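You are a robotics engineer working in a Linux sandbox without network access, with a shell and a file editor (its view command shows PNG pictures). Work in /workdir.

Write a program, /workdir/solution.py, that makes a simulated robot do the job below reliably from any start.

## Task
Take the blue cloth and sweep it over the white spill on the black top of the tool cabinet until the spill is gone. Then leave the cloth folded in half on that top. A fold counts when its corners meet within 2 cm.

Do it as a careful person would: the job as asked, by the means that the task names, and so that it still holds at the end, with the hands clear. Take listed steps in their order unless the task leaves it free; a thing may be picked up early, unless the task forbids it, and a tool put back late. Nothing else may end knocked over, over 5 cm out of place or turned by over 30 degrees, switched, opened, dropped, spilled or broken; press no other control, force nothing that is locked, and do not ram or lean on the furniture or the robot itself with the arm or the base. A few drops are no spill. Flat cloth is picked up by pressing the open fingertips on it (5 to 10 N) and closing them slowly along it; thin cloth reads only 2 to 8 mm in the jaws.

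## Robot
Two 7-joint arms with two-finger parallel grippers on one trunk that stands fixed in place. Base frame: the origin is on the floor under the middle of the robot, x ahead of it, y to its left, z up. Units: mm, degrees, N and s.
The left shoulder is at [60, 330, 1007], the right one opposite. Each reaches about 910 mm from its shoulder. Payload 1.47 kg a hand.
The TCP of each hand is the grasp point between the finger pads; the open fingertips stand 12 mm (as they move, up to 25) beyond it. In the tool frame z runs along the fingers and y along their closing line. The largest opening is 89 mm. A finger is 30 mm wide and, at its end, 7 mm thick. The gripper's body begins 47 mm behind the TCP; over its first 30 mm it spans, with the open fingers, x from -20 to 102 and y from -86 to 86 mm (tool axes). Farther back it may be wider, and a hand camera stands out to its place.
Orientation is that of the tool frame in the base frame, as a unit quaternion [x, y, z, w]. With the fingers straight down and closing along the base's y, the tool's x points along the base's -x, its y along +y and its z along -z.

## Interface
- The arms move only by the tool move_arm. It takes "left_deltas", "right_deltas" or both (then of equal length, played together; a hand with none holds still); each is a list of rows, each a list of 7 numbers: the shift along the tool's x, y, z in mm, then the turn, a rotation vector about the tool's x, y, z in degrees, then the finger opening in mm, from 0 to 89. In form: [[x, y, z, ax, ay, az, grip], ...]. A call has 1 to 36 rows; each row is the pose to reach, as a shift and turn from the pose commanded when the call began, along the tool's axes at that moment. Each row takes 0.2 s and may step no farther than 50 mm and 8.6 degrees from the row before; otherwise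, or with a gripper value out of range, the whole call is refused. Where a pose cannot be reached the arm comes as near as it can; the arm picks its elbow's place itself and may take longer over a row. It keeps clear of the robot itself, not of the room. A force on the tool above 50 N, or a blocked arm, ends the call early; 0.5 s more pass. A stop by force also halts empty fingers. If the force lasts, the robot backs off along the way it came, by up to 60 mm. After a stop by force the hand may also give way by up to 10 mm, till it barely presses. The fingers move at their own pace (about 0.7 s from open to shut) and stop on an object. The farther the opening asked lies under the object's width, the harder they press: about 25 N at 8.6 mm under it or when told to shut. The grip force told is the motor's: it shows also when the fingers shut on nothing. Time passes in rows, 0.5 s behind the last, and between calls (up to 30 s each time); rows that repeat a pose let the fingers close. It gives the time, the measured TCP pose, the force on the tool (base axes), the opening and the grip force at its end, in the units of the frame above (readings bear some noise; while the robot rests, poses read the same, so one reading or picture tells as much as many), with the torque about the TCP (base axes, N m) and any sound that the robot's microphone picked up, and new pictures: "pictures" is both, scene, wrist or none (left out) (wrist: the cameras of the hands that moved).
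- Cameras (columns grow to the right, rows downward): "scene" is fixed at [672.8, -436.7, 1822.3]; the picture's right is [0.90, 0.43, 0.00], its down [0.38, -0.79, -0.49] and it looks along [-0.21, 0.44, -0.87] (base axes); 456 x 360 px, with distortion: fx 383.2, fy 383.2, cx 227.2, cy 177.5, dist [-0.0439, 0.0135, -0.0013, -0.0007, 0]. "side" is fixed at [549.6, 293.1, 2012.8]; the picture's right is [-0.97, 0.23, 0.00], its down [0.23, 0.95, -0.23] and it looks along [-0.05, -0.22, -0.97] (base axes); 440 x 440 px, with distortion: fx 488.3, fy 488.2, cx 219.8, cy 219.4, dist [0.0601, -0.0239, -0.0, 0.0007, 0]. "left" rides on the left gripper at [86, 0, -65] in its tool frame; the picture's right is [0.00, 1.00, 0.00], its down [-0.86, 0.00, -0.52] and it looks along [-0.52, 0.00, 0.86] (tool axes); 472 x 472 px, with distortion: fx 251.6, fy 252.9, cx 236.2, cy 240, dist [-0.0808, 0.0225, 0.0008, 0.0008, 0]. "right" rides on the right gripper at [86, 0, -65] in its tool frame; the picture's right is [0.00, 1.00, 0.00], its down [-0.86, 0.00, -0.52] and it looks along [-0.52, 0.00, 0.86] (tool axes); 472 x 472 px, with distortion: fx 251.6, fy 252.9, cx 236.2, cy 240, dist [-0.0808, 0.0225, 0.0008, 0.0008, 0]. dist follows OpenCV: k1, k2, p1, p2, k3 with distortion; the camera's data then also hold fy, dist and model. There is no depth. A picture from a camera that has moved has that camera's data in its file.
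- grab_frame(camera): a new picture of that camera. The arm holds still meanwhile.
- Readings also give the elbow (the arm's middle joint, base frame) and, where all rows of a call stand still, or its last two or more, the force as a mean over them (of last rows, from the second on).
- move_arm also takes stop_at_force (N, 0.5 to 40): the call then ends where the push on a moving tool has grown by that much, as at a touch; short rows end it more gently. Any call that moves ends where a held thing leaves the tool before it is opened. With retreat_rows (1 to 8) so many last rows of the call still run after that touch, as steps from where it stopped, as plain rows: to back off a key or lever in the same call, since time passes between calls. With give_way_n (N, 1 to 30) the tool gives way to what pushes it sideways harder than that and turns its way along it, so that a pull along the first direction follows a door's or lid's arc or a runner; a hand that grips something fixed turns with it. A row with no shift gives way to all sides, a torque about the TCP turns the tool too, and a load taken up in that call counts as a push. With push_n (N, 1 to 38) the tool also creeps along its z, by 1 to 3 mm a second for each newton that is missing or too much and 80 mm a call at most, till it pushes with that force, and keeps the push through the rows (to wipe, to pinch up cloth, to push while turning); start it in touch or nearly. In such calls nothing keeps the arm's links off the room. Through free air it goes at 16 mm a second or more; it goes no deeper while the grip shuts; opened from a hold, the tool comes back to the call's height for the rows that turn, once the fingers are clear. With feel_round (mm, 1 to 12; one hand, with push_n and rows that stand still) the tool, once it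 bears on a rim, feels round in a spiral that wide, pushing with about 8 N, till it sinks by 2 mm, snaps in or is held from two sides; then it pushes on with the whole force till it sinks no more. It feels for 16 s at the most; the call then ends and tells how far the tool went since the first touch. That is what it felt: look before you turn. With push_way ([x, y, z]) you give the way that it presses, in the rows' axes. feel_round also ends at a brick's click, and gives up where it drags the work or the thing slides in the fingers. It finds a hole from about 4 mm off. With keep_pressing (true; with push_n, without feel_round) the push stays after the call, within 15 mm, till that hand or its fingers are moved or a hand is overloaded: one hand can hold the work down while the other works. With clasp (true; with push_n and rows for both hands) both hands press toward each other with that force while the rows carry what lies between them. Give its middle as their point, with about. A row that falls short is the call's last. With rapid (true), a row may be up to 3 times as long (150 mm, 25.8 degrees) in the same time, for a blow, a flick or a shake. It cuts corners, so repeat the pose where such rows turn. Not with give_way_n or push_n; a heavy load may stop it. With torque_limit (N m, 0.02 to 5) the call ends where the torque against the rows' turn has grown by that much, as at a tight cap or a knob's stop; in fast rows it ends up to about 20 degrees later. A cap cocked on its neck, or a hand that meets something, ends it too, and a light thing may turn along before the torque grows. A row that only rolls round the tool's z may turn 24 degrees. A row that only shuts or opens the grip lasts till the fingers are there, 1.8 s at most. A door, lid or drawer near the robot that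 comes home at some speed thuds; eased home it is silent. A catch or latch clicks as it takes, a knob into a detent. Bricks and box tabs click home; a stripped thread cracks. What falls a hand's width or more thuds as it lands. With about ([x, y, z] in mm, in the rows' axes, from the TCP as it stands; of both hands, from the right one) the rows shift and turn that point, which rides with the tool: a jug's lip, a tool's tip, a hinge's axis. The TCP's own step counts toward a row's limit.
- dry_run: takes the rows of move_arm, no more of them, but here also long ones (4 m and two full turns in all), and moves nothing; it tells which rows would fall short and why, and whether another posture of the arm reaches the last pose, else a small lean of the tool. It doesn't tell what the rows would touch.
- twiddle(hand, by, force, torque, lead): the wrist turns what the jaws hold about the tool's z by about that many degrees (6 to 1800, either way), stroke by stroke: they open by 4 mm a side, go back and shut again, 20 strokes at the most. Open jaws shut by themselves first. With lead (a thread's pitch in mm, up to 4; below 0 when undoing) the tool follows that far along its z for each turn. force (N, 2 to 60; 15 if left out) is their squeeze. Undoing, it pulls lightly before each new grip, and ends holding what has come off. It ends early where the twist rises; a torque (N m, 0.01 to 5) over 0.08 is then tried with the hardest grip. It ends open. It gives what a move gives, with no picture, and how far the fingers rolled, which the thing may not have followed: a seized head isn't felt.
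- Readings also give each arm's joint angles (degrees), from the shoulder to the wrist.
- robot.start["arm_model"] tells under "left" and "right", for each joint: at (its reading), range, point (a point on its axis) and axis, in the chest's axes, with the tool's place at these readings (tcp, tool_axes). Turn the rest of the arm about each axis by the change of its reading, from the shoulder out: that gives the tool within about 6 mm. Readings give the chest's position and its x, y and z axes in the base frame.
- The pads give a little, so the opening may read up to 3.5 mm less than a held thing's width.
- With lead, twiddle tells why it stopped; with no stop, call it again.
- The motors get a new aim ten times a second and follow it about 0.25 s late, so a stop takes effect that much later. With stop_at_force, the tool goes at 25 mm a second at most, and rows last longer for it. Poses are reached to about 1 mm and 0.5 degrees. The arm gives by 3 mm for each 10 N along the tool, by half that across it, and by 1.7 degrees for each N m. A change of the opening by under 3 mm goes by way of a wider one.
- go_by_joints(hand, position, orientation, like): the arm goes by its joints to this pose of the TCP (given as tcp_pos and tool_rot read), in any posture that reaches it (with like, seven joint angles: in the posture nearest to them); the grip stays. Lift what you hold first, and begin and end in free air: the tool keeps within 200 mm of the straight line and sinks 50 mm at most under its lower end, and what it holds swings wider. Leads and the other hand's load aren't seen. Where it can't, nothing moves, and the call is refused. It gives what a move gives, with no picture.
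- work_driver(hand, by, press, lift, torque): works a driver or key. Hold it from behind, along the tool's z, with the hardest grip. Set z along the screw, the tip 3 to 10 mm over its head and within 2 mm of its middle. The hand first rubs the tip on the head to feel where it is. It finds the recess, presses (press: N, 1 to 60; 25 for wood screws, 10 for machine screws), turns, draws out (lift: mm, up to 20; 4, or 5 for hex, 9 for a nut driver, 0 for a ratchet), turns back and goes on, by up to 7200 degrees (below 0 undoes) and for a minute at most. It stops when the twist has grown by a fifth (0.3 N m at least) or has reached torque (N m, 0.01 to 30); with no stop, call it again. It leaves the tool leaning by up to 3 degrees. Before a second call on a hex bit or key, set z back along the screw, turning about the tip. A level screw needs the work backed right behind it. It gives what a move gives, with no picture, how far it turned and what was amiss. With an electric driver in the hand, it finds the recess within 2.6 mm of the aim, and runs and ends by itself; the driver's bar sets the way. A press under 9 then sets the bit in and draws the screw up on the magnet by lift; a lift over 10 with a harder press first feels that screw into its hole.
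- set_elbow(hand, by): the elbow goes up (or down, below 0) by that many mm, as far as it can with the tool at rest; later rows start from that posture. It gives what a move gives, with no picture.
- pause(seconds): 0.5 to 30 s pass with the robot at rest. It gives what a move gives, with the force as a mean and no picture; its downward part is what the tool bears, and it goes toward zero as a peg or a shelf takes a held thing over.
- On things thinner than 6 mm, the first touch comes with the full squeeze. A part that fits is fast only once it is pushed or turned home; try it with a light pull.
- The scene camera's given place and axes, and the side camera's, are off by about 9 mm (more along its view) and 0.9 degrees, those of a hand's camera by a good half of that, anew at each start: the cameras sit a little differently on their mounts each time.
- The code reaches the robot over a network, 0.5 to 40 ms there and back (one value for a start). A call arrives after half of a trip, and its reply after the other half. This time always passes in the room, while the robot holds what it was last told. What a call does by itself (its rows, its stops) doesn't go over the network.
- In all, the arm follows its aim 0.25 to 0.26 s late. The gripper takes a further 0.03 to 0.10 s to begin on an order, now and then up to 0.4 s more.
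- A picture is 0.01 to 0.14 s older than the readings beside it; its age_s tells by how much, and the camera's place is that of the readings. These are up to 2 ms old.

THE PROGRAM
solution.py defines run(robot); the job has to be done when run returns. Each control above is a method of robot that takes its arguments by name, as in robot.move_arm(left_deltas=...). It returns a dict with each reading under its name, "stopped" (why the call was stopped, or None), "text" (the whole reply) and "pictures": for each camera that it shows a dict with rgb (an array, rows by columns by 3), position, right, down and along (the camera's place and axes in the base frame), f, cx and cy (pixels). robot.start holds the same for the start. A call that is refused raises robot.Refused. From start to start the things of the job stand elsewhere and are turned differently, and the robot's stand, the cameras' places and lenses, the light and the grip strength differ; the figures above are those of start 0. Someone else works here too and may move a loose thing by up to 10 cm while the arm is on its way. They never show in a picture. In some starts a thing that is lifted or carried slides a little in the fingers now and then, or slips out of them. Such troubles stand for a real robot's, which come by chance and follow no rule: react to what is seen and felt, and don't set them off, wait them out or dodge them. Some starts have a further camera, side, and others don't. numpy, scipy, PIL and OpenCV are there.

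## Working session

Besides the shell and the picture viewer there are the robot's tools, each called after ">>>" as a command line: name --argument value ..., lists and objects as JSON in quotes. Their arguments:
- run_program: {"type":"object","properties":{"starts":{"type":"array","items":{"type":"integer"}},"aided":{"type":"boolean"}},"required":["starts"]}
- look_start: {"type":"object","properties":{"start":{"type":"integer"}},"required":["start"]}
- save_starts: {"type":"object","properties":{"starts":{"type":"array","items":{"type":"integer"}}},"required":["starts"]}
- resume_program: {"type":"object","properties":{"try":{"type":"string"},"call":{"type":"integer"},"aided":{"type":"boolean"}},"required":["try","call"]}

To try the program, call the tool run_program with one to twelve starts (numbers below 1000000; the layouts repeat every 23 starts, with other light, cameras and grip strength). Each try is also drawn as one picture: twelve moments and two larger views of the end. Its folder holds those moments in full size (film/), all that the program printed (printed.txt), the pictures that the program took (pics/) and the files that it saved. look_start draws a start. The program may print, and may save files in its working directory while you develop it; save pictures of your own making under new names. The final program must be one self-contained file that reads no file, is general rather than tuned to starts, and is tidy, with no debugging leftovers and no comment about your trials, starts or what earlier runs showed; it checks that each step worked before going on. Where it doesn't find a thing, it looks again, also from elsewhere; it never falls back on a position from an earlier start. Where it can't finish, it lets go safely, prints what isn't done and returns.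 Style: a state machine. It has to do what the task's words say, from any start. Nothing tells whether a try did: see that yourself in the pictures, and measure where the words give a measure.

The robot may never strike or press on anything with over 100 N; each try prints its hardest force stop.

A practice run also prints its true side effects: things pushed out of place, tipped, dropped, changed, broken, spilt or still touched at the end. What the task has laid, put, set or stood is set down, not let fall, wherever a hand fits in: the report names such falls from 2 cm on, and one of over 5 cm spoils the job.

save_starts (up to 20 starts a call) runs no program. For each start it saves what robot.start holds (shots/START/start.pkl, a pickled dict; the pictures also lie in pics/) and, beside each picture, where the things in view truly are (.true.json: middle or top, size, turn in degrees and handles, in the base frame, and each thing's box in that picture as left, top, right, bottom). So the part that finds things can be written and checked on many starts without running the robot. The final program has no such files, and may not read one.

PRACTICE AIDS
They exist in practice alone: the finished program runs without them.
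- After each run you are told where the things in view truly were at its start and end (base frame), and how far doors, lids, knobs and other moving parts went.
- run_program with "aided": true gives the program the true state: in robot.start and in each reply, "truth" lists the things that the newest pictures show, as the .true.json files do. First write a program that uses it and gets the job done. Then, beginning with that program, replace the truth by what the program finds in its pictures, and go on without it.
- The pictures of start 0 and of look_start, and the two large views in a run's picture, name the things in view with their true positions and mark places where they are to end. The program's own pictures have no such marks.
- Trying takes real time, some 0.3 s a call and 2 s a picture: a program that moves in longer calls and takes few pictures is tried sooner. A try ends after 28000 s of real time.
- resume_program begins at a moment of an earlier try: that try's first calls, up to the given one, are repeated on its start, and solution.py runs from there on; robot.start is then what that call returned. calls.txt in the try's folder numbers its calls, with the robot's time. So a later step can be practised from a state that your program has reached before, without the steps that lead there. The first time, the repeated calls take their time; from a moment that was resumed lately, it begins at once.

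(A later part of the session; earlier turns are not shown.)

```bash
cd /workdir; ls; ls runs; wc -l dev/*.py; cat dev/build.sh; cat dev/p1_vision.py
```

```text
dev
pics
runs
shots
solution.py
start0
003_start0
004_start0
005_start0
006_start0
007_start13
007_start17
007_start6
007_start8
008_start17
008_start6
   17 dev/col.py
   38 dev/e1.py
   53 dev/lib0.py
   12 dev/mont.py
  346 dev/p1_vision.py
  195 dev/p2_arms.py
  354 dev/p3_job.py
   36 dev/p9_dev.py
   13 dev/pm.py
   10 dev/summ.py
   19 dev/t1.py
   39 dev/t2.py
 1132 total
#!/bin/bash
cd /workdir; cat dev/p1_vision.py dev/p2_arms.py dev/p3_job.py "$@" > solution.py; python3 -c "import ast;ast.parse(open('solution.py').read())"; date
"""Wipe the white spill off the cabinet's top with the blue cloth, then fold the cloth in half.

Lengths are in mm and angles in degrees, in the robot's base frame.
"""
from collections import Counter
from enum import Enum, auto
from itertools import combinations

import cv2
import numpy as np
from scipy.optimize import least_squares
from scipy.spatial import cKDTree
from scipy.spatial.transform import Rotation

HANDS = ("left", "right")
SIDE = {"left": 1.0, "right": -1.0}

# The hand
TIP = 25.0                          # the shut fingertips stand this far beyond the TCP
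GAUGE_GRIP = 80.0                   # opening at which the hand camera is set by its fingertips
FINGER_MARK = (15.0, 44.4, 16.3)    # tool-frame point that the camera then sees as a finger's end
HELD_WIDTH = 1.5                    # shut fingers that read more than this hold cloth

# The work
CLOTH_HEIGHT = 3.0                  # of a flat cloth's outline over the top
CLOTH_THICKNESS = 4.5               # under a light touch
PRESS = 7.0                         # N, to pinch and to wipe
HOVER = 70.0                        # fingertip height for a last look before touching
WIPE_GRIP = 36.0
EDGE_GRIP = 36.0
BITE = 26.0                         # how much of an edge goes between the fingers
INSET = 24.0                        # from a corner along the edge to the fingers' middle
EDGE_LEAD = 28.0                    # a released edge unrolls this far beyond the fingers
LAY_HEIGHT = 17.0                   # fingertip height at which cloth is let go
FOLD_LEAN = 12.0
FOLD_ARC = [(0.05, 0.16), (0.17, 0.34), (0.36, 0.47), (0.52, 0.42), (0.64, 0.27)]   # ahead and up, in cloth sides

# The map: one cell for each mm, rows along x and columns along y
MAP_ORIGIN = np.array([100.0, -750.0])
MAP_SHAPE = (1000, 1500)
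UNSEEN, BARE, CLOTH, WHITE, OTHER = range(5)


class Trouble(Exception):
    """A step did not do what it was meant to."""


# ---------------------------------------------------------------- geometry

def unit(vector):
    return vector / max(np.linalg.norm(vector), 1e-9)


def heading(angle):
    return np.array([np.cos(np.radians(angle)), np.sin(np.radians(angle))])


def bearing(vector):
    return float(np.degrees(np.arctan2(vector[1], vector[0])))


def left_of(vector):
    return np.array([-vector[1], vector[0]])


def turned(points, angle):
    return np.asarray(points) @ np.array([heading(angle), left_of(heading(angle))])


def wrap(angle, period=360.0):
    return (angle + period / 2) % period - period / 2


def at_height(xy, z):
    xy = np.asarray(xy, float)
    return np.concatenate([xy, np.full(xy.shape[:-1] + (1,), z)], axis=-1)


# ---------------------------------------------------------------- masks and maps

def depth_in(mask):
    """For each cell, its distance to the nearest cell outside the mask."""
    return np.minimum(cv2.distanceTransform(mask.astype(np.uint8), cv2.DIST_L2, 5), 1000.0)


def distance_to(mask):
    """For each cell, its distance to the mask; negative inside it."""
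    return depth_in(~mask) - depth_in(mask)


def grown(mask, by):
    return depth_in(~mask) <= by


def shrunk(mask, by):
    return depth_in(mask) > by


def blobs(mask, least):
    """The connected parts of a mask that have at least so many cells, largest first."""
    _, index, stats, _ = cv2.connectedComponentsWithStats(mask.astype(np.uint8), connectivity=4)
    areas = stats[1:, cv2.CC_STAT_AREA]
    return [index == k + 1 for k in np.argsort(-areas)[:40] if areas[k] >= least]


def border(mask):
    """The (column, row) cells along the outside of a blob."""
    contours, _ = cv2.findContours(mask.astype(np.uint8), cv2.RETR_EXTERNAL, cv2.CHAIN_APPROX_NONE)
    return max(contours, key=len)[:, 0].astype(float)


def places(mask):
    return np.argwhere(mask) + MAP_ORIGIN


def read(layer, xy):
    cell = np.clip(np.rint(np.asarray(xy) - MAP_ORIGIN).astype(int), 0, np.array(MAP_SHAPE) - 1)
    return layer[cell[..., 0], cell[..., 1]]


def filled(polygon):
    cells = np.clip(np.rint(polygon - MAP_ORIGIN), -9999, 9999).astype(np.int32)
    return cv2.fillPoly(np.zeros(MAP_SHAPE, np.uint8), [cells[:, ::-1].copy()], 1) > 0


# ---------------------------------------------------------------- seeing

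class View:
    """A hand camera's picture, with each pixel labelled."""

    def __init__(self, picture, opening, mount):
        self.picture = picture
        self.lens = np.array([[picture["f"], 0, picture["cx"]],
                              [0, picture.get("fy", picture["f"]), picture["cy"]], [0, 0, 1]], float)
        self.dist = np.array(picture.get("dist", np.zeros(5)), float)
        self.set_mount(mount)
        self.labels = self.classify(picture["rgb"])
        cv2.fillPoly(self.labels, [self.gripper_outline(opening)], UNSEEN)

    def set_mount(self, mount):
        """Apply a turn (radians) and a shift of the camera on its mount, both in its own axes."""
        axes = np.array([self.picture[name] for name in ("right", "down", "along")], float)
        self.axes = Rotation.from_rotvec(mount[:3]).as_matrix() @ axes
        self.origin = np.array(self.picture["position"], float) + mount[3:] @ axes

    @staticmethod
    def is_blue(rgb):
        red, green, blue = np.moveaxis(rgb.astype(np.float32), -1, 0)
        return (green - red > 32) & (blue - red > 45) & (blue > green) & (green > 62) & (red < 0.76 * blue)

    @classmethod
    def classify(cls, rgb):
        rgb = cv2.GaussianBlur(np.asarray(rgb, np.float32), (0, 0), 0.6)
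        high, low = rgb.max(axis=2), rgb.min(axis=2)
        grey = high - low < 17 + 0.2 * high
        speck = cv2.morphologyEx(low, cv2.MORPH_TOPHAT, np.ones((15, 15), np.uint8)) > 50
        labels = np.full(high.shape, OTHER, np.uint8)
        labels[grey] = BARE
        labels[grey & ((low > 125) | speck)] = WHITE
        labels[cls.is_blue(rgb)] = CLOTH
        return labels

    def to_pixels(self, slopes):
        return np.asarray(slopes) * np.diag(self.lens)[:2] + self.lens[:2, 2]

    def gripper_outline(self, opening):
        half = [(0.2 + opening / 190, 0.06), (0.42 + opening / 150, 0.53), (3, 0.53), (3, 3)]
        return self.to_pixels(half + [(-x, y) for x, y in half[::-1]]).astype(np.int32)

    def pixels(self, points):
        x, y, z = np.moveaxis((points - self.origin) @ self.axes.T, -1, 0)
        x, y = x / np.maximum(z, 1.0), y / np.maximum(z, 1.0)
        k1, k2, p1, p2, k3 = self.dist
        r2 = np.minimum(x * x + y * y, 4.0)
        radial = 1 + r2 * (k1 + r2 * (k2 + r2 * k3))
        return self.to_pixels(np.stack([x * radial + 2 * p1 * x * y + p2 * (r2 + 2 * x * x),
                                        y * radial + 2 * p2 * x * y + p1 * (r2 + 2 * y * y)], axis=-1))

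    def on_plane(self, pixels, z):
        slopes = cv2.undistortPoints(np.asarray(pixels, float).reshape(-1, 1, 2), self.lens, self.dist)[:, 0]
        rays = at_height(slopes, 1.0) @ self.axes
        return self.origin[:2] + rays[:, :2] * (z - self.origin[2]) / np.minimum(rays[:, 2:], -0.05)

    def labels_at(self, xy, z):
        column, row = np.rint(self.pixels(at_height(xy, z))).astype(int).T
        rows, columns = self.labels.shape
        inside = (column >= 0) & (column < columns) & (row >= 0) & (row < rows)
        return np.where(inside, self.labels[row % rows, column % columns], UNSEEN)

    def dark(self):
        return (self.labels == BARE) & (np.max(self.picture["rgb"], axis=2) < 105)

    def cloth_blob(self):
        """The largest broad blue patch that has black around it, or None."""
        for blob in blobs(grown(shrunk(self.labels == CLOTH, 6), 6), 400):
            ring = grown(blob, 9) & ~grown(blob, 4) & (self.labels != UNSEEN)
            if ring.any() and self.dark()[ring].mean() > 0.55:
                return blob
        return None

    def black_around(self, blob):
        """The black surface that a patch lies on, together with the patch."""
        near, surface = grown(blob, 10), blob
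        for part in blobs(shrunk(self.dark(), 3), 50):
            if (part & near).sum() > 0.05 * (near & ~blob).sum():
                surface = surface | grown(part, 3)
        return surface

    def finger_marks(self):
        """The pixels of both fingers' ends as they stand out against the cloth, or None."""
        zoom, marks = 4, []
        for window in ([(-0.75, 0.0), (-0.1, 0.36)], [(0.1, 0.0), (0.75, 0.36)]):
            (left, top), (right, bottom) = self.to_pixels(window).astype(int)
            patch = np.asarray(self.picture["rgb"], np.float32)[top:bottom, left:right]
            blue = self.is_blue(cv2.resize(cv2.GaussianBlur(patch, (0, 0), 0.6), None, fx=zoom, fy=zoom))
            before = np.cumsum(blue, axis=1)
            fingers = blobs(~blue & (before > 0) & (before < before[:, -1:]), 150 * zoom ** 2)
            if not fingers:
                return None
            end = np.argmax(fingers[0].sum(axis=1) > 6 * zoom)
            column = np.nonzero(fingers[0][end:end + 6 * zoom])[1].mean()
            marks.append(np.array([column + 0.5, end]) / zoom - 0.5 + (left, top))
        return np.array(marks)


def stereo_height(views, patches):
    """The height of the level plane on which two views of one patch agree best."""
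    outlines = [np.argwhere(patch)[::7, ::-1] for patch in patches]

    def agreement(z):
        shares = []
        for first, second in ((0, 1), (1, 0)):
            labels = views[second].labels_at(views[first].on_plane(outlines[first], z), z)
            shares.append((labels == CLOTH).sum() / max((labels != UNSEEN).sum(), 0.4 * len(labels)))
        return np.mean(shares)

    heights = min(view.origin[2] for view in views) - np.arange(150.0, 900.0, 2.0)
    scores = np.array([agreement(z) for z in heights])
    if scores.max() < 0.8:
        raise Trouble("the two hand cameras do not agree on the cloth")
    return float(heights[scores > scores.max() - 0.03].mean()) - CLOTH_HEIGHT


def find_top(views, z=None):
    """The height and the map mask of the black top that the cloth lies on."""
    patches = [view.cloth_blob() for view in views]
    if any(patch is None for patch in patches):
        raise Trouble("no blue cloth on a black top is in view")
    if z is None:
        z = stereo_height(views, patches)
    points = np.vstack([view.on_plane(np.argwhere(view.black_around(patch))[:, ::-1], z)
                        for view, patch in zip(views, patches)])[::3]

    def extent(angle):
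        return np.percentile(turned(points, -angle), [0.1, 99.9], axis=0)

    angle = min(np.arange(-45.0, 45.0, 0.5), key=lambda a: np.prod(np.diff(extent(a), axis=0)))
    (x0, y0), (x1, y1) = extent(angle)
    return z, filled(turned([(x0, y0), (x1, y0), (x1, y1), (x0, y1)], angle))


class Cloth:
    """The cloth's outline on the top."""

    def __init__(self, mask):
        self.mask = mask
        self.points = places(mask)
        self.area = len(self.points)
        self.centre = self.points.mean(axis=0)
        self.outline = border(mask)[:, ::-1] + MAP_ORIGIN
        self.corners = self.widest_quadrangle()
        edges = np.roll(self.corners, -1, axis=0) - self.corners
        self.sides = np.linalg.norm(edges, axis=1)
        self.angle = bearing(sum(np.linalg.norm(edge) * heading(4 * bearing(edge)) for edge in edges)) / 4

    def widest_quadrangle(self):
        """Four outline points: near left, near right, far right and far left."""
        hull = cv2.convexHull(self.outline.astype(np.float32))
        hull = cv2.approxPolyDP(hull, 1.0, True)[:, 0].astype(float)
        if len(hull) < 4:
            hull = np.vstack([hull, (hull[0] + hull[-1]) / 2])
        quad = np.array(max(combinations(hull, 4), key=lambda q: cv2.contourArea(np.array(q, np.float32))))
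        return np.array(sorted(quad, key=lambda corner: (bearing(corner - quad.mean(axis=0)) - 90) % 360))

    def corner_angle(self, corner, radius=16.0):
        return 360.0 * (np.linalg.norm(self.points - corner, axis=1) < radius).sum() / (np.pi * radius ** 2)

    def inner_point(self, wish, depth):
        """The point nearest to the wished one that has so much cloth all around it, if any has."""
        depths = read(depth_in(self.mask), self.points)
        deep = self.points[depths >= min(depth, depths.max() - 2)]
        return deep[np.argmin(np.linalg.norm(deep - wish, axis=1))]


class Scene:
    """What some views show of the top, as maps."""

    def __init__(self, views, z, top):
        self.top = top
        cells = places(top)
        seen = np.array([view.labels_at(cells, z + CLOTH_HEIGHT) for view in views])
        slant = np.array([np.linalg.norm(cells - view.origin[:2], axis=1) / (view.origin[2] - z) for view in views])
        best = np.argmin(slant + 100 * (seen > CLOTH) + 200 * (seen == UNSEEN), axis=0)
        self.layers = np.zeros((len(views),) + MAP_SHAPE, np.uint8)
        self.layers[:, top] = seen
        self.labels = np.zeros(MAP_SHAPE, np.uint8)
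        self.labels[top] = seen[best, np.arange(len(cells))]

    def cloth(self):
        blue = self.labels == CLOTH
        parts = blobs(blue & (shrunk(self.top, 14) | grown(shrunk(blue, 9), 15)), 1500)
        if not parts:
            raise Trouble("the cloth is not in view")
        return Cloth(parts[0])

    def spill(self):
        """White patches that lie flat: nothing coloured adjoins them, and no view looks past them."""
        spill = np.zeros(MAP_SHAPE, bool)
        surely_bare = np.any([shrunk(layer == BARE, 12) for layer in self.layers], axis=0)
        inner = shrunk(self.top, 15)
        for layer in self.layers:
            marked = (layer > CLOTH) & inner & ~grown(shrunk(layer == CLOTH, 2), 7)
            for group in blobs(grown(marked, 7), 8):
                patch = group & marked
                if patch.sum() >= 8 and (layer[patch] == WHITE).mean() > 0.9 and surely_bare[patch].mean() < 0.1:
                    spill |= patch
        return spill

    def things(self, spill):
        """Where other things stand, and where those of them stand that are not plainly flat."""
        fringe = grown(spill, 8) | grown(self.labels == CLOTH, 4)
        things = grown(shrunk((self.labels > CLOTH) & ~fringe, 4), 4)
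        covered = (self.layers > CLOTH).any(axis=0)
        looming = shrunk(covered & (self.layers <= CLOTH).any(axis=0), 15) | ~shrunk(self.top, 3)
        tall = np.zeros(MAP_SHAPE, bool)
        for blob in blobs(grown(shrunk(covered, 8), 8), 100):
            if (blob & looming).any() and (blob & shrunk(self.top, 30)).any():
                tall |= blob & things
        return things, tall

    def differs_from(self, cloth, tolerance):
        """Whether the cloth is seen to lie elsewhere than it did."""
        distance = distance_to(cloth.mask)
        gone = (self.labels == BARE) & (distance < -tolerance)
        come = (self.labels == CLOTH) & (distance > tolerance) & shrunk(self.top, 25)
        return gone.sum() + come.sum() > 200
```

```bash
cd /workdir; cat dev/p2_arms.py
```

```text
# ---------------------------------------------------------------- moving

def pose(xy, z, yaw, grip, lean=(0.0, 0.0)):
    """A hand's pose: where its fingertips are, its yaw, how far it points toward x and y, its opening."""
    return np.array([xy[0], xy[1], z, yaw, lean[0], lean[1], grip], float)


def changed(base, shift=(0.0, 0.0), rise=0.0, turn=0.0, grip=None):
    return pose(base[:2] + shift, base[2] + rise, base[3] + turn, base[6] if grip is None else grip, base[4:6])


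def tilt(lean):
    return Rotation.from_rotvec([lean[1], -lean[0], 0.0], degrees=True)


def attitude(of_pose):
    return tilt(of_pose[4:6]) * Rotation.from_euler("yz", [180.0, of_pose[3]], degrees=True)


def tcp(of_pose):
    return of_pose[:3] - attitude(of_pose).apply([0.0, 0.0, TIP])


class Arms:
    """Moves the hands through poses and knows how far they reach."""

    def __init__(self, robot):
        self.robot = robot
        self.reading = robot.start
        self.grip = {hand: min(self.width(hand), 89.0) for hand in HANDS}
        self.shoulder, self.roll_sense = {}, {}
        for hand in HANDS:
            model = robot.start["arm_model"][hand]
            shoulder, elbow, wrist, flange = np.array(model["point"], float)[[0, 3, 4, 6]]
            tool_axis = unit(np.array(model["tcp"]) - flange)
            to_tcp = np.array(model["tcp"]) - wrist
            self.shoulder[hand] = shoulder + robot.start["chest position"]
            self.roll_sense[hand] = np.sign(tool_axis @ model["axis"][6])
            self.arm_length = np.linalg.norm(elbow - shoulder) + np.linalg.norm(wrist - elbow)
            self.hand_length = to_tcp @ tool_axis + TIP
            self.wrist_offset = np.linalg.norm(np.cross(to_tcp, tool_axis))

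    def width(self, hand):
        return float(self.reading[hand + "_gripper_width"])

    def holds(self, hand):
        return self.grip[hand] == 0 and self.width(hand) > HELD_WIDTH

    def tool_point(self, hand, point):
        rotation = Rotation.from_quat(self.reading[hand + "_tool_rot"])
        return rotation.apply(point) + np.array(self.reading[hand + "_tcp_pos"], float)

    def pose(self, hand):
        rotation = Rotation.from_quat(self.reading[hand + "_tool_rot"])
        pointing = rotation.apply([0.0, 0.0, 1.0])
        lean = unit(pointing[:2]) * np.degrees(np.arctan2(np.linalg.norm(pointing[:2]), -pointing[2]))
        yaw = bearing((tilt(lean).inv() * rotation).apply([-1.0, 0.0, 0.0]))
        tip = self.tool_point(hand, [0.0, 0.0, TIP])
        return pose(tip, tip[2], yaw, self.grip[hand], lean)

    def spare_reach(self, hand, xy, z, lean=(0.0, 0.0)):
        pointing = tilt(lean).apply([0.0, 0.0, -1.0])
        span = at_height(xy, z) - self.hand_length * pointing - self.shoulder[hand]
        across = np.linalg.norm(np.cross(span, pointing), axis=-1) - self.wrist_offset
        return self.arm_length - 10.0 - np.hypot(span @ pointing, across)

    def leaning(self, hand, xy, z, yaw, grip):
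        """A pose in free air that leans as far as the arm needs to reach it."""
        outward = unit(np.asarray(xy) - self.shoulder[hand][:2])
        angle = next((a for a in range(0, 30, 2) if self.spare_reach(hand, xy, z, a * outward) > 8), 30)
        return pose(xy, z, yaw, grip, angle * outward)

    def rows(self, paths, step, least_rows):
        rows = {hand: [self.pose(hand)] for hand in paths}
        for targets in zip(*paths.values()):
            legs = np.array([target - rows[hand][-1] for hand, target in zip(paths, targets)])
            legs[:, 3] = wrap(legs[:, 3])
            count = int(np.ceil(max(least_rows, np.linalg.norm(legs[:, :3], axis=1).max() / step,
                                    np.linalg.norm(legs[:, 3:6], axis=1).max() / 7.0)))
            for hand, leg in zip(paths, legs):
                rows[hand] += list(rows[hand][-1] + np.outer(np.arange(1, count + 1) / count, leg))
        return {hand: rows[hand][1:] for hand in paths}

    def delta(self, hand, target):
        now = self.pose(hand)
        into_tool = attitude(now).inv()
        turn = (into_tool * attitude(target)).as_rotvec(degrees=True)
        grip = np.clip(np.round(target[6], 2), 0.0, 89.0)
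        return [float(value) for value in (*into_tool.apply(tcp(target) - tcp(now)), *turn, grip)]

    def attempt(self, paths, step=40.0, least_rows=1, **options):
        """Move each hand through its list of poses; tell why the move stopped, if it did."""
        rows = self.rows(paths, step, least_rows)
        for first in range(0, max(map(len, rows.values())), 36):
            deltas = {hand: [self.delta(hand, row) for row in rows[hand][first:first + 36]] for hand in paths}
            self.reading = self.robot.move_arm(**{hand + "_deltas": deltas[hand] for hand in paths}, **options)
            self.grip.update({hand: deltas[hand][-1][6] for hand in paths})
            if self.reading["stopped"]:
                return self.reading["stopped"]
        return None

    def move(self, paths, **options):
        """Move each hand through its list of poses, and check that it arrives."""
        stopped = self.attempt(paths, **options)
        if stopped:
            raise Trouble(stopped)
        for hand, path in paths.items():
            if np.linalg.norm(self.pose(hand)[:3] - path[-1][:3]) > 15:
                raise Trouble(f"the {hand} hand did not get to its place")

    def nudge(self, hands, shift=(0.0, 0.0), rise=0.0, grip=None, **options):
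        self.move({hand: [changed(self.pose(hand), shift, rise, grip=grip)] for hand in hands}, **options)

    def roll(self, yaws):
        """Roll the hands to these yaws, the way round that their last joints allow."""
        rolls = {}
        for hand, yaw in yaws.items():
            joint, direct = self.reading[hand + "_joint angles"][6], wrap(self.pose(hand)[3] - yaw)
            if abs(direct) > 30:
                rolls[hand] = min((direct, direct - 360, direct + 360),
                                  key=lambda roll: abs(joint + self.roll_sense[hand] * roll))
        if rolls:
            count = int(max(map(abs, rolls.values())) // 22) + 1
            self.reading = self.robot.move_arm(**{
                hand + "_deltas": [[0, 0, 0, 0, 0, float(roll * k / count), self.grip[hand]]
                                   for k in range(1, count + 1)] for hand, roll in rolls.items()})
            if any(abs(wrap(self.pose(hand)[3] - yaws[hand])) > 10 for hand in rolls):
                raise Trouble("a hand did not roll all the way")


# ---------------------------------------------------------------- planning

class Room:
    """How much room the cloth and the hands have on the top. Below zero means too little."""

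    def __init__(self, scene, spill, arms, z):
        things, tall = scene.things(spill)
        self.arms, self.z = arms, z
        self.to_obstacle = distance_to(things | ~scene.top)
        self.to_tall = distance_to(tall)
        cells = places(scene.top)
        self.spots = cells[(cells % 4 == 0).all(axis=1)]

    def for_cloth(self, xy, shape):
        return np.min([read(self.to_obstacle, xy + offset) for offset in shape], axis=0)

    def for_hand(self, hand, xy, yaw, lean=(0.0, 0.0)):
        """Room for the gripper, its camera and the forearm, or the reach to spare if that is less."""
        xy = np.asarray(xy, float)
        back = self.arms.shoulder[hand][:2] - xy
        back /= np.linalg.norm(back, axis=-1, keepdims=True)
        discs = [(xy, 72), (xy - 110 * heading(yaw), 40), (xy + 90 * back, 60), (xy + 180 * back, 60)]
        clear = [read(self.to_tall, centre) - radius for centre, radius in discs]
        return np.min(clear + [self.arms.spare_reach(hand, xy, self.z + 25, lean)], axis=0)

    def for_fold(self, corners):
        """Room to fold a cloth with these corners (near left, near right, far right, far left)."""
        corners = np.moveaxis(np.asarray(corners, float), -2, 0)
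        ahead = unit((corners[2] + corners[3] - corners[0] - corners[1]).reshape(-1, 2)[0])
        rooms = []
        for hand, near, far in (("left", corners[0], corners[3]), ("right", corners[1], corners[2])):
            inward, yaw = -SIDE[hand] * INSET * left_of(ahead), bearing(ahead) - 90 * SIDE[hand]
            rooms += [read(self.to_obstacle, near) - 22, read(self.to_obstacle, far) - 22,
                      self.for_hand(hand, near + inward, yaw),
                      self.for_hand(hand, far + inward - 25 * ahead, yaw, FOLD_LEAN * ahead)]
        return np.min(rooms, axis=0)

    def folding_spot(self, size, keep_off):
        """The roomiest place for the middle of the cloth, off the given mask if that can be."""
        square = size / 2 * np.array([(-1, 1), (-1, -1), (1, -1), (1, 1)])
        score = np.minimum(self.for_fold(self.spots[:, None] + square), 12.0) - 0.01 * np.abs(self.spots).sum(axis=1)
        covers = cv2.dilate(keep_off.astype(np.uint8), np.ones((int(size) + 30,) * 2, np.uint8))
        return self.spots[np.argmax(score - 20.0 * read(covers, self.spots))]

    def strokes(self, hand, cloth, hold, spill, margin):
        """A way for the hand from its hold to and fro over the spill, and by how much it misses its aim."""
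        wet = places(spill)
        along = unit(wet.mean(axis=0) - cloth.centre)
        low, high = np.percentile(turned(wet, -bearing(along)), [0, 100], axis=0)
        middle, spread = (low[1] + high[1]) / 2, max((high[1] - low[1]) / 2 - 14, 8.0)
        lanes = sorted(np.linspace(-spread, spread, 2 * int(np.ceil(spread / 24)) + 1), key=abs)
        turns = [(end, middle + lane) for lane in lanes for end in (low[0] - 20, high[0] + 5, low[0] - 20)]
        turns = np.vstack([hold, turned(turns, bearing(along))])
        aim = np.vstack([np.linspace(a, b, int(np.linalg.norm(b - a) // 12) + 2)[1:] for a, b in zip(turns, turns[1:])])
        shape = np.vstack([cloth.outline[::25], cloth.corners, cloth.points[::2500]]) - hold
        allowed = self.spots[(self.for_cloth(self.spots, shape) > margin) & (self.for_hand(hand, self.spots, 0) > 0)]
        if len(allowed) == 0 or self.for_hand(hand, hold, 0) < 0:
            return None, np.inf
        misses, nearest = cKDTree(allowed).query(aim)
        way = np.where(misses[:, None] < 3, aim, allowed[nearest])
        if np.linalg.norm(np.diff(np.vstack([hold, way]), axis=0), axis=1).max() > 60:
            return None, np.inf
        return way, misses.mean()
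```

```bash
cd /workdir; cat dev/p3_job.py; cat dev/p9_dev.py
```

```text
# ---------------------------------------------------------------- the job

class State(Enum):
    FIND = auto()       # find the top and the cloth
    GAUGE = auto()      # feel the top's height and set the hand cameras
    SURVEY = auto()     # look at the whole top and decide what is next
    TAKE = auto()       # pinch the cloth for wiping
    WIPE = auto()       # sweep it over the spill and lay it out again
    PLACE = auto()      # slide it to where there is room to fold it
    INSPECT = auto()    # look at it closely: is it flat, folded or neither?
    FOLD = auto()       # carry the near corners over to the far ones
    FLATTEN = auto()    # lay out a cloth that is crumpled or badly folded
    FINISH = auto()     # take the hands away and check the result
    DONE = auto()


class Job:
    VISITS = {State.FIND: 4, State.GAUGE: 6, State.SURVEY: 40, State.TAKE: 8, State.WIPE: 6, State.PLACE: 14,
              State.INSPECT: 24, State.FOLD: 8, State.FLATTEN: 8, State.FINISH: 4}
    OUTLOOKS = [(0, 0, 15), (-20, -110, 20), (-20, 70, 20), (0, 0, 3)]     # shift in x and y, forward lean

    def __init__(self, robot):
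        self.robot = robot
        self.arms = Arms(robot)
        self.visits = Counter()
        self.mounts = {}
        self.z = self.top = self.room = self.cloth = self.size = self.area = self.wiping = None
        self.felt_top = self.wiped = self.clean = self.folded = False
        self.spill = np.zeros(MAP_SHAPE, bool)
        self.spill_site = np.zeros(MAP_SHAPE, bool)

    def run(self):
        state = State.FIND
        while state is not State.DONE and self.visits[state] < self.VISITS[state]:
            self.visits[state] += 1
            try:
                state = getattr(self, state.name.lower())()
            except (Trouble, self.robot.Refused) as trouble:
                print(f"{state.name}: {trouble}")
                self.let_go()
                state = State.SURVEY if self.felt_top else State.FIND
        if state is State.DONE:
            print("Done: the spill is gone and the cloth lies folded in half.")
            return
        self.let_go()
        if not self.clean:
            print("Not done: the spill is not seen to be gone.")
        if not self.folded:
            print("Not done: the cloth is not seen to lie folded in half.")

    # ------------------------------------------------------------ states

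    def find(self):
        views = self.look_over(self.visits[State.FIND] - 1)
        self.z, self.top = find_top(views)
        self.take_stock(Scene(views, self.z, self.top))
        return State.GAUGE

    def gauge(self):
        spot = self.cloth.inner_point(self.cloth.centre - (20, 0), 80)
        for hand in sorted(HANDS, key=lambda h: -self.arms.spare_reach(h, spot, self.z)):
            if hand in self.mounts or self.arms.spare_reach(hand, spot, self.z) < -70:
                continue
            self.approach(hand, spot, 0, GAUGE_GRIP, tolerance=35)
            if not self.felt_top:
                self.touch({hand: pose(spot, self.z, 0, GAUGE_GRIP)}, 45)
                self.z = self.arms.tool_point(hand, [0, 0, FINGER_MARK[2]])[2] - CLOTH_THICKNESS
                self.felt_top = True
            self.arms.move({hand: [self.arms.leaning(hand, spot, self.z + 25, 0, GAUGE_GRIP)]})
            self.set_camera(hand)
            self.withdraw([hand])
        return State.SURVEY

    def survey(self):
        scene = self.search()
        if not self.wiped and len(self.mounts) == 0:
            return State.GAUGE
        self.spill_site |= self.spill
        site_in_view = self.spill_site.any() and (scene.labels[self.spill_site] == BARE).mean() > 0.97
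        self.clean = not self.spill.any() and (self.clean or (self.wiped and site_in_view))
        if self.spill.any():
            return State.TAKE
        if not self.clean or not self.lies_handy():
            return State.PLACE
        return State.INSPECT if len(self.mounts) == 2 else State.GAUGE

    def take(self):
        toward = unit(places(self.spill).mean(axis=0) - self.cloth.centre)
        hold = self.cloth.inner_point(self.cloth.centre + 0.3 * self.size * toward, 42)
        margin = -10 if self.wiped else 3
        plans = {hand: self.room.strokes(hand, self.cloth, hold, self.spill, margin) for hand in HANDS}
        hand = min(HANDS, key=lambda h: plans[h][1])
        if plans[hand][1] > 15:
            return State.PLACE
        self.approach(hand, hold, 0, WIPE_GRIP)
        self.touch({hand: pose(hold, self.z, 0, WIPE_GRIP)})
        self.pinch([hand])
        self.wiping = hand, plans[hand][0], hold - self.cloth.centre
        return State.WIPE

    def wipe(self):
        hand, way, off_centre = self.wiping
        start = self.arms.pose(hand)
        rest = self.room.folding_spot(self.size, self.spill_site) + off_centre
        if self.room.for_hand(hand, rest, 0) < 0:
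            rest = start[:2]
        self.arms.move({hand: [pose(xy, start[2], 0, 0) for xy in (*way, rest)]}, step=15, push_n=PRESS)
        self.wiped = True
        self.arms.nudge([hand], grip=WIPE_GRIP + 10, least_rows=8, push_n=PRESS)
        self.withdraw([hand])
        return State.SURVEY

    def place(self):
        goal = self.room.folding_spot(self.size, self.spill_site & (not self.clean))
        self.slide(self.cloth.corners.mean(axis=0), goal, -self.cloth.angle)
        return State.SURVEY

    def inspect(self):
        self.cloth = self.look_closely().cloth()
        self.folded = self.lies_folded()
        if self.folded:
            return State.FINISH
        if not self.lies_flat():
            return State.FLATTEN
        return State.FOLD if self.lies_handy() else State.PLACE

    def fold(self):
        corners = self.cloth.corners
        ahead = self.take_edge(corners[0], corners[1])
        starts = {hand: self.arms.pose(hand) for hand in HANDS}
        self.carry({hand: [pose(start[:2] + along * self.size * ahead, self.z + up * self.size, start[3], 0,
                                FOLD_LEAN * along / FOLD_ARC[-1][0] * ahead) for along, up in FOLD_ARC]
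                    for hand, start in starts.items()})
        far = {hand: self.sight_corner(hand, ahead + SIDE[hand] * left_of(ahead), corners[index], 45)
               for hand, index in (("left", 3), ("right", 2))}
        across = unit(far["left"] - far["right"])
        ahead = -left_of(across)
        middle = (far["left"] + far["right"]) / 2 - EDGE_LEAD * ahead
        half = np.linalg.norm(starts["left"][:2] - starts["right"][:2]) / 2
        ends = {hand: pose(middle + SIDE[hand] * half * across, self.z + LAY_HEIGHT,
                           bearing(ahead) - 90 * SIDE[hand], 0, FOLD_LEAN * ahead) for hand in HANDS}
        self.carry({hand: [changed(end, -4 * ahead, 15), end, end] for hand, end in ends.items()})
        self.release_edge(ahead)
        return State.INSPECT

    def flatten(self):
        self.visits[State.INSPECT] = 99
        return State.INSPECT

    def finish(self):
        before = self.cloth
        scene = self.search()
        if self.spill.any() or scene.differs_from(before, 12):
            self.folded = False
            return State.SURVEY
        return State.DONE

    # ------------------------------------------------------------ looking

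    def view(self, hand):
        picture = self.robot.grab_frame(camera=hand)["pictures"][hand]
        return View(picture, self.arms.width(hand), self.mounts.get(hand, np.zeros(6)))

    def set_camera(self, hand):
        """Work out how the hand's camera sits on its mount from where it sees the fingertips."""
        view = self.view(hand)
        seen = view.finger_marks()
        if seen is None:
            raise Trouble(f"the {hand} fingertips do not stand out against the cloth")
        x, y, z = FINGER_MARK
        y += (self.arms.width(hand) - GAUGE_GRIP) / 2
        marks = self.arms.tool_point(hand, [[x, -y, z], [x, y, z]])
        usual = np.array([np.radians(0.35)] * 3 + [4.0] * 3)

        def misfit(scaled):
            view.set_mount(scaled * usual)
            return np.concatenate([(view.pixels(marks) - seen).ravel() / 0.5, scaled])

        fit = least_squares(misfit, np.zeros(6))
        if np.abs(fit.fun).max() > 6:
            raise Trouble(f"the {hand} camera does not see its fingertips where they can be")
        self.mounts[hand] = fit.x * usual

    def look_over(self, outlook):
        dx, dy, lean = self.OUTLOOKS[outlook]
        self.face({hand: 0 for hand in HANDS})
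        self.arms.move({hand: [pose((385 + dx, 40 + dy + 150 * SIDE[hand]), self.arms.shoulder[hand][2] + 290,
                                    0, 0, (lean, 0))] for hand in HANDS}, least_rows=4)
        return [self.view(hand) for hand in HANDS]

    def search(self):
        """Look over the top, from elsewhere too if the cloth or a spill yet to be wiped is not seen."""
        for outlook in range(len(self.OUTLOOKS)):
            views = self.look_over(outlook)
            try:
                if self.size is None:
                    _, self.top = find_top(views, self.z)
                scene = Scene(views, self.z, self.top)
                self.take_stock(scene)
            except Trouble as trouble:
                print(f"Looking from elsewhere: {trouble}")
                continue
            if self.size is None:
                self.size, self.area = self.cloth.sides.mean(), self.cloth.area
            if self.spill.any() or self.spill_site.any():
                return scene
        raise Trouble("the cloth or the spill is not to be seen")

    def take_stock(self, scene):
        self.cloth = scene.cloth()
        self.spill = scene.spill()
        if self.wiped:
            self.spill &= grown(self.spill_site, 60)
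        self.room = Room(scene, self.spill, self.arms, self.z)

    def look_closely(self):
        """Look straight down on both halves of the cloth."""
        self.face({hand: -90 * SIDE[hand] for hand in HANDS})
        middle = self.cloth.corners.mean(axis=0)
        self.arms.move({hand: [pose(middle + (0, 80 * SIDE[hand]), self.z + 135, -90 * SIDE[hand], 0, (FOLD_LEAN, 0))]
                        for hand in HANDS}, least_rows=4)
        return Scene([self.view(hand) for hand in HANDS], self.z, self.top)

    def sight_corner(self, hand, outward, expected, tolerance):
        """The cloth's outermost point that way, as this hand's camera sees it."""
        outline = Scene([self.view(hand)], self.z, self.top).cloth().outline
        out = outline @ unit(outward)
        corner = outline[out > out.max() - 1].mean(axis=0)
        if np.linalg.norm(corner - expected) > tolerance:
            raise Trouble(f"the corner under the {hand} hand is not where it was")
        return corner

    # ------------------------------------------------------------ judging

    def lies_handy(self):
        return abs(self.cloth.angle) < 8 and self.room.for_fold(self.cloth.corners) > 0

    def lies_flat(self):
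        cloth = self.cloth
        return (cloth.area > 0.86 * self.area and cloth.sides.min() > 0.82 * self.size
                and all(cloth.corner_angle(corner) < 120 for corner in cloth.corners))

    def lies_folded(self):
        return self.cloth.area < 0.56 * self.area

    # ------------------------------------------------------------ handling

    def parked(self, hand):
        return pose((310, 220 * SIDE[hand]), self.arms.shoulder[hand][2] + 230, self.arms.pose(hand)[3],
                    self.arms.grip[hand])

    def face(self, yaws):
        """Give the hands these yaws; long turns are made clear of the cabinet."""
        if any(abs(wrap(self.arms.pose(hand)[3] - yaw)) > 30 for hand, yaw in yaws.items()):
            self.arms.move({hand: [self.parked(hand)] for hand in HANDS})
            self.arms.roll(yaws)

    def approach(self, hand, xy, yaw, grip, tolerance=14):
        """Bring one hand over a place on the cloth, and make sure that the cloth is still there."""
        other = HANDS[1 - HANDS.index(hand)]
        self.face({hand: 0})
        self.arms.move({other: [self.parked(other)]})
        self.arms.move({hand: [self.arms.leaning(hand, xy, self.z + HOVER, yaw, grip)]})
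        if Scene([self.view(hand)], self.z, self.top).differs_from(self.cloth, tolerance):
            raise Trouble("the cloth no longer lies where it was seen")

    def touch(self, poses, leeway=14):
        """Lower the hands on to these poses, whose height may be off by the leeway."""
        self.arms.move({hand: [changed(target, rise=leeway + 14)] for hand, target in poses.items()}, step=25)
        stopped = self.arms.attempt({hand: [changed(target, rise=-leeway)] for hand, target in poses.items()},
                                    step=4, stop_at_force=3.5)
        if not stopped or any(self.arms.pose(hand)[2] > poses[hand][2] + leeway + 8 for hand in poses):
            raise Trouble("the fingertips did not meet the cloth where it was expected")

    def pinch(self, hands):
        self.arms.nudge(hands, least_rows=3, push_n=PRESS)
        self.arms.nudge(hands, grip=0, least_rows=8, push_n=PRESS)
        if not all(self.arms.holds(hand) for hand in hands):
            raise Trouble("the fingers shut on nothing")

    def carry(self, paths):
        self.arms.move(paths, step=18)
        if not all(self.arms.holds(hand) for hand in paths):
            raise Trouble("the cloth slipped out of the fingers")

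    def slide(self, point, goal, turn):
        """Press on the cloth and slide it, so that this point of it comes to the goal, turned by so much."""
        hold = self.cloth.inner_point(self.cloth.centre, 45)
        end = goal + turned(hold - point, turn)
        grip = np.clip(2 * read(depth_in(self.cloth.mask), hold) - 40, 20, 75)
        yaws = {"left": max(0, -turn), "right": min(0, -turn)}
        rooms = {hand: min(self.room.for_hand(hand, hold, yaw), self.room.for_hand(hand, end, yaw + turn))
                 for hand, yaw in yaws.items()}
        hand = max(HANDS, key=rooms.get)
        if rooms[hand] < 0:
            raise Trouble("no hand has room to slide the cloth")
        self.approach(hand, hold, yaws[hand], grip)
        self.touch({hand: pose(hold, self.z, yaws[hand], grip)})
        self.arms.nudge([hand], least_rows=3, push_n=PRESS)
        self.arms.move({hand: [changed(self.arms.pose(hand), end - hold, turn=turn)]},
                       step=10, least_rows=4, push_n=PRESS)
        self.withdraw([hand])

    def take_edge(self, left, right):
        """Pinch the edge between two corners near both of them; tell which way the cloth lies from it."""
        def holds(corners, z):
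            across = unit(corners["left"] - corners["right"])
            ahead = -left_of(across)
            return ahead, {hand: pose(corners[hand] - SIDE[hand] * INSET * across + (BITE - EDGE_GRIP / 2) * ahead,
                                      z, bearing(ahead) - 90 * SIDE[hand], EDGE_GRIP) for hand in HANDS}

        expected = {"left": left, "right": right}
        ahead, above = holds(expected, self.z + 45)
        self.arms.move({hand: [above[hand]] for hand in HANDS})
        ahead, targets = holds({hand: self.sight_corner(hand, SIDE[hand] * left_of(ahead) - ahead, expected[hand], 15)
                                for hand in HANDS}, self.z)
        self.touch(targets)
        self.pinch(HANDS)
        return ahead

    def release_edge(self, onward):
        """Open so that the finger over the cloth stays put while the other frees the edge."""
        self.arms.nudge(HANDS, 15 * onward, grip=30, least_rows=5)
        self.arms.nudge(HANDS, 5 * onward, rise=40, step=12)

    def withdraw(self, hands):
        paths = {}
        for hand in hands:
            now = self.arms.pose(hand)
            back = now[:2] + 50 * unit(self.arms.shoulder[hand][:2] - now[:2])
            paths[hand] = [self.arms.leaning(hand, now[:2], now[2] + 40, now[3], now[6]),
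                           self.arms.leaning(hand, back, now[2] + 120, now[3], now[6])]
        self.arms.move(paths, step=30)

    def let_go(self):
        """Set down what the hands hold, open them and lift them off the top."""
        if self.z is None:
            return
        try:
            holding = [hand for hand in HANDS if self.arms.holds(hand)]
            for hand in holding:
                self.arms.nudge([hand], rise=min(self.z + LAY_HEIGHT - self.arms.pose(hand)[2], 0), step=18)
            low = [hand for hand in HANDS if self.arms.pose(hand)[2] < self.z + 100]
            if low:
                self.arms.nudge(low, grip=EDGE_GRIP, least_rows=5)
                self.withdraw(low)
        except (Trouble, self.robot.Refused) as trouble:
            print(f"Letting go: {trouble}")


def run(robot):
    Job(robot).run()


import pickle as _pk, time as _time
_log=open('log.txt','w')
def _w(*a): _log.write(' '.join(str(x) for x in a)+'\n'); _log.flush()
def print(*a): _w('PRINT',*a)
class _Proxy:
    def __init__(s,r): s._r=r; s.start=r.start; s.Refused=r.Refused; s.n=0; s.shots=[]; s.last=r.start; s.job=None; s.tc=None
    def __getattr__(s,name):
        def f(**kw):
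            r=getattr(s._r,name)(**kw); s.n+=1
            t=[t for t in r.get('truth',[]) if 'cloth' in t['name']]
            if t: s.tc=t[0]
            if name=='grab_frame':
                s.shots.append(dict(n=s.n,cam=kw['camera'],pic=r['pictures'][kw['camera']],truth=s.tc,reading={k:v for k,v in s.last.items() if k not in('pictures','truth')},mounts=dict(s.job.mounts),z=s.job.z)); _w(f'  [{s.n}] pic',kw['camera'])
            else:
                s.last=r
                _w(f'  [{s.n}] t={r["time_s"]}',*[f"{h[0]}={np.round(r[h+'_tcp_pos']).astype(int).tolist()} Fz={r[h+'_force'][2]} w={r[h+'_gripper_width']}" for h in HANDS if h+'_deltas' in kw],(r['stopped'] or '')[:110],'REACH' if 'out of reach' in r['text'] else '',*([np.array(t[0]['own_corners']).astype(int).tolist(),t[0]['top_z'],t[0]['lies_open']] if t else []))
            return r
        return f
def _wrap(name):
    g=getattr(Job,name)
    def f(self,*a,**k):
        _w('>',name); r=g(self,*a,**k)
        c=self.cloth
        if name in('find','survey','inspect','finish'): _w('  z',round(self.z,1),'top',places(self.top).min(0),places(self.top).max(0),'corners',c.corners.astype(int).tolist(),'sides',c.sides.round(),'area',c.area,'ang',round(c.angle,1),[round(c.corner_angle(q)) for q in c.corners],'spill',self.spill.sum(),'room',round(float(self.room.for_fold(c.corners))),'size',self.size and round(self.size,1))
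        if name=='gauge': _w('  z',round(self.z,1),{h:np.r_[np.degrees(m[:3]),m[3:]].round(1).tolist() for h,m in self.mounts.items()})
        if not isinstance(r,State): _w('  ->',r)
        return r
    setattr(Job,name,f)
for _n in [s.name.lower() for s in State if s is not State.DONE]+[n for n in ('sight_corner','let_go','corner_gaps') if hasattr(Job,n)]: _wrap(_n)
def run(robot):
    p=_Proxy(robot); p.job=Job(p); t0=_time.process_time()
    try: p.job.run()
    finally:
        _pk.dump(dict(shots=p.shots,top=p.job.top,size=p.job.size),open('shots.pkl','wb')); _w('cpu',_time.process_time()-t0)
```

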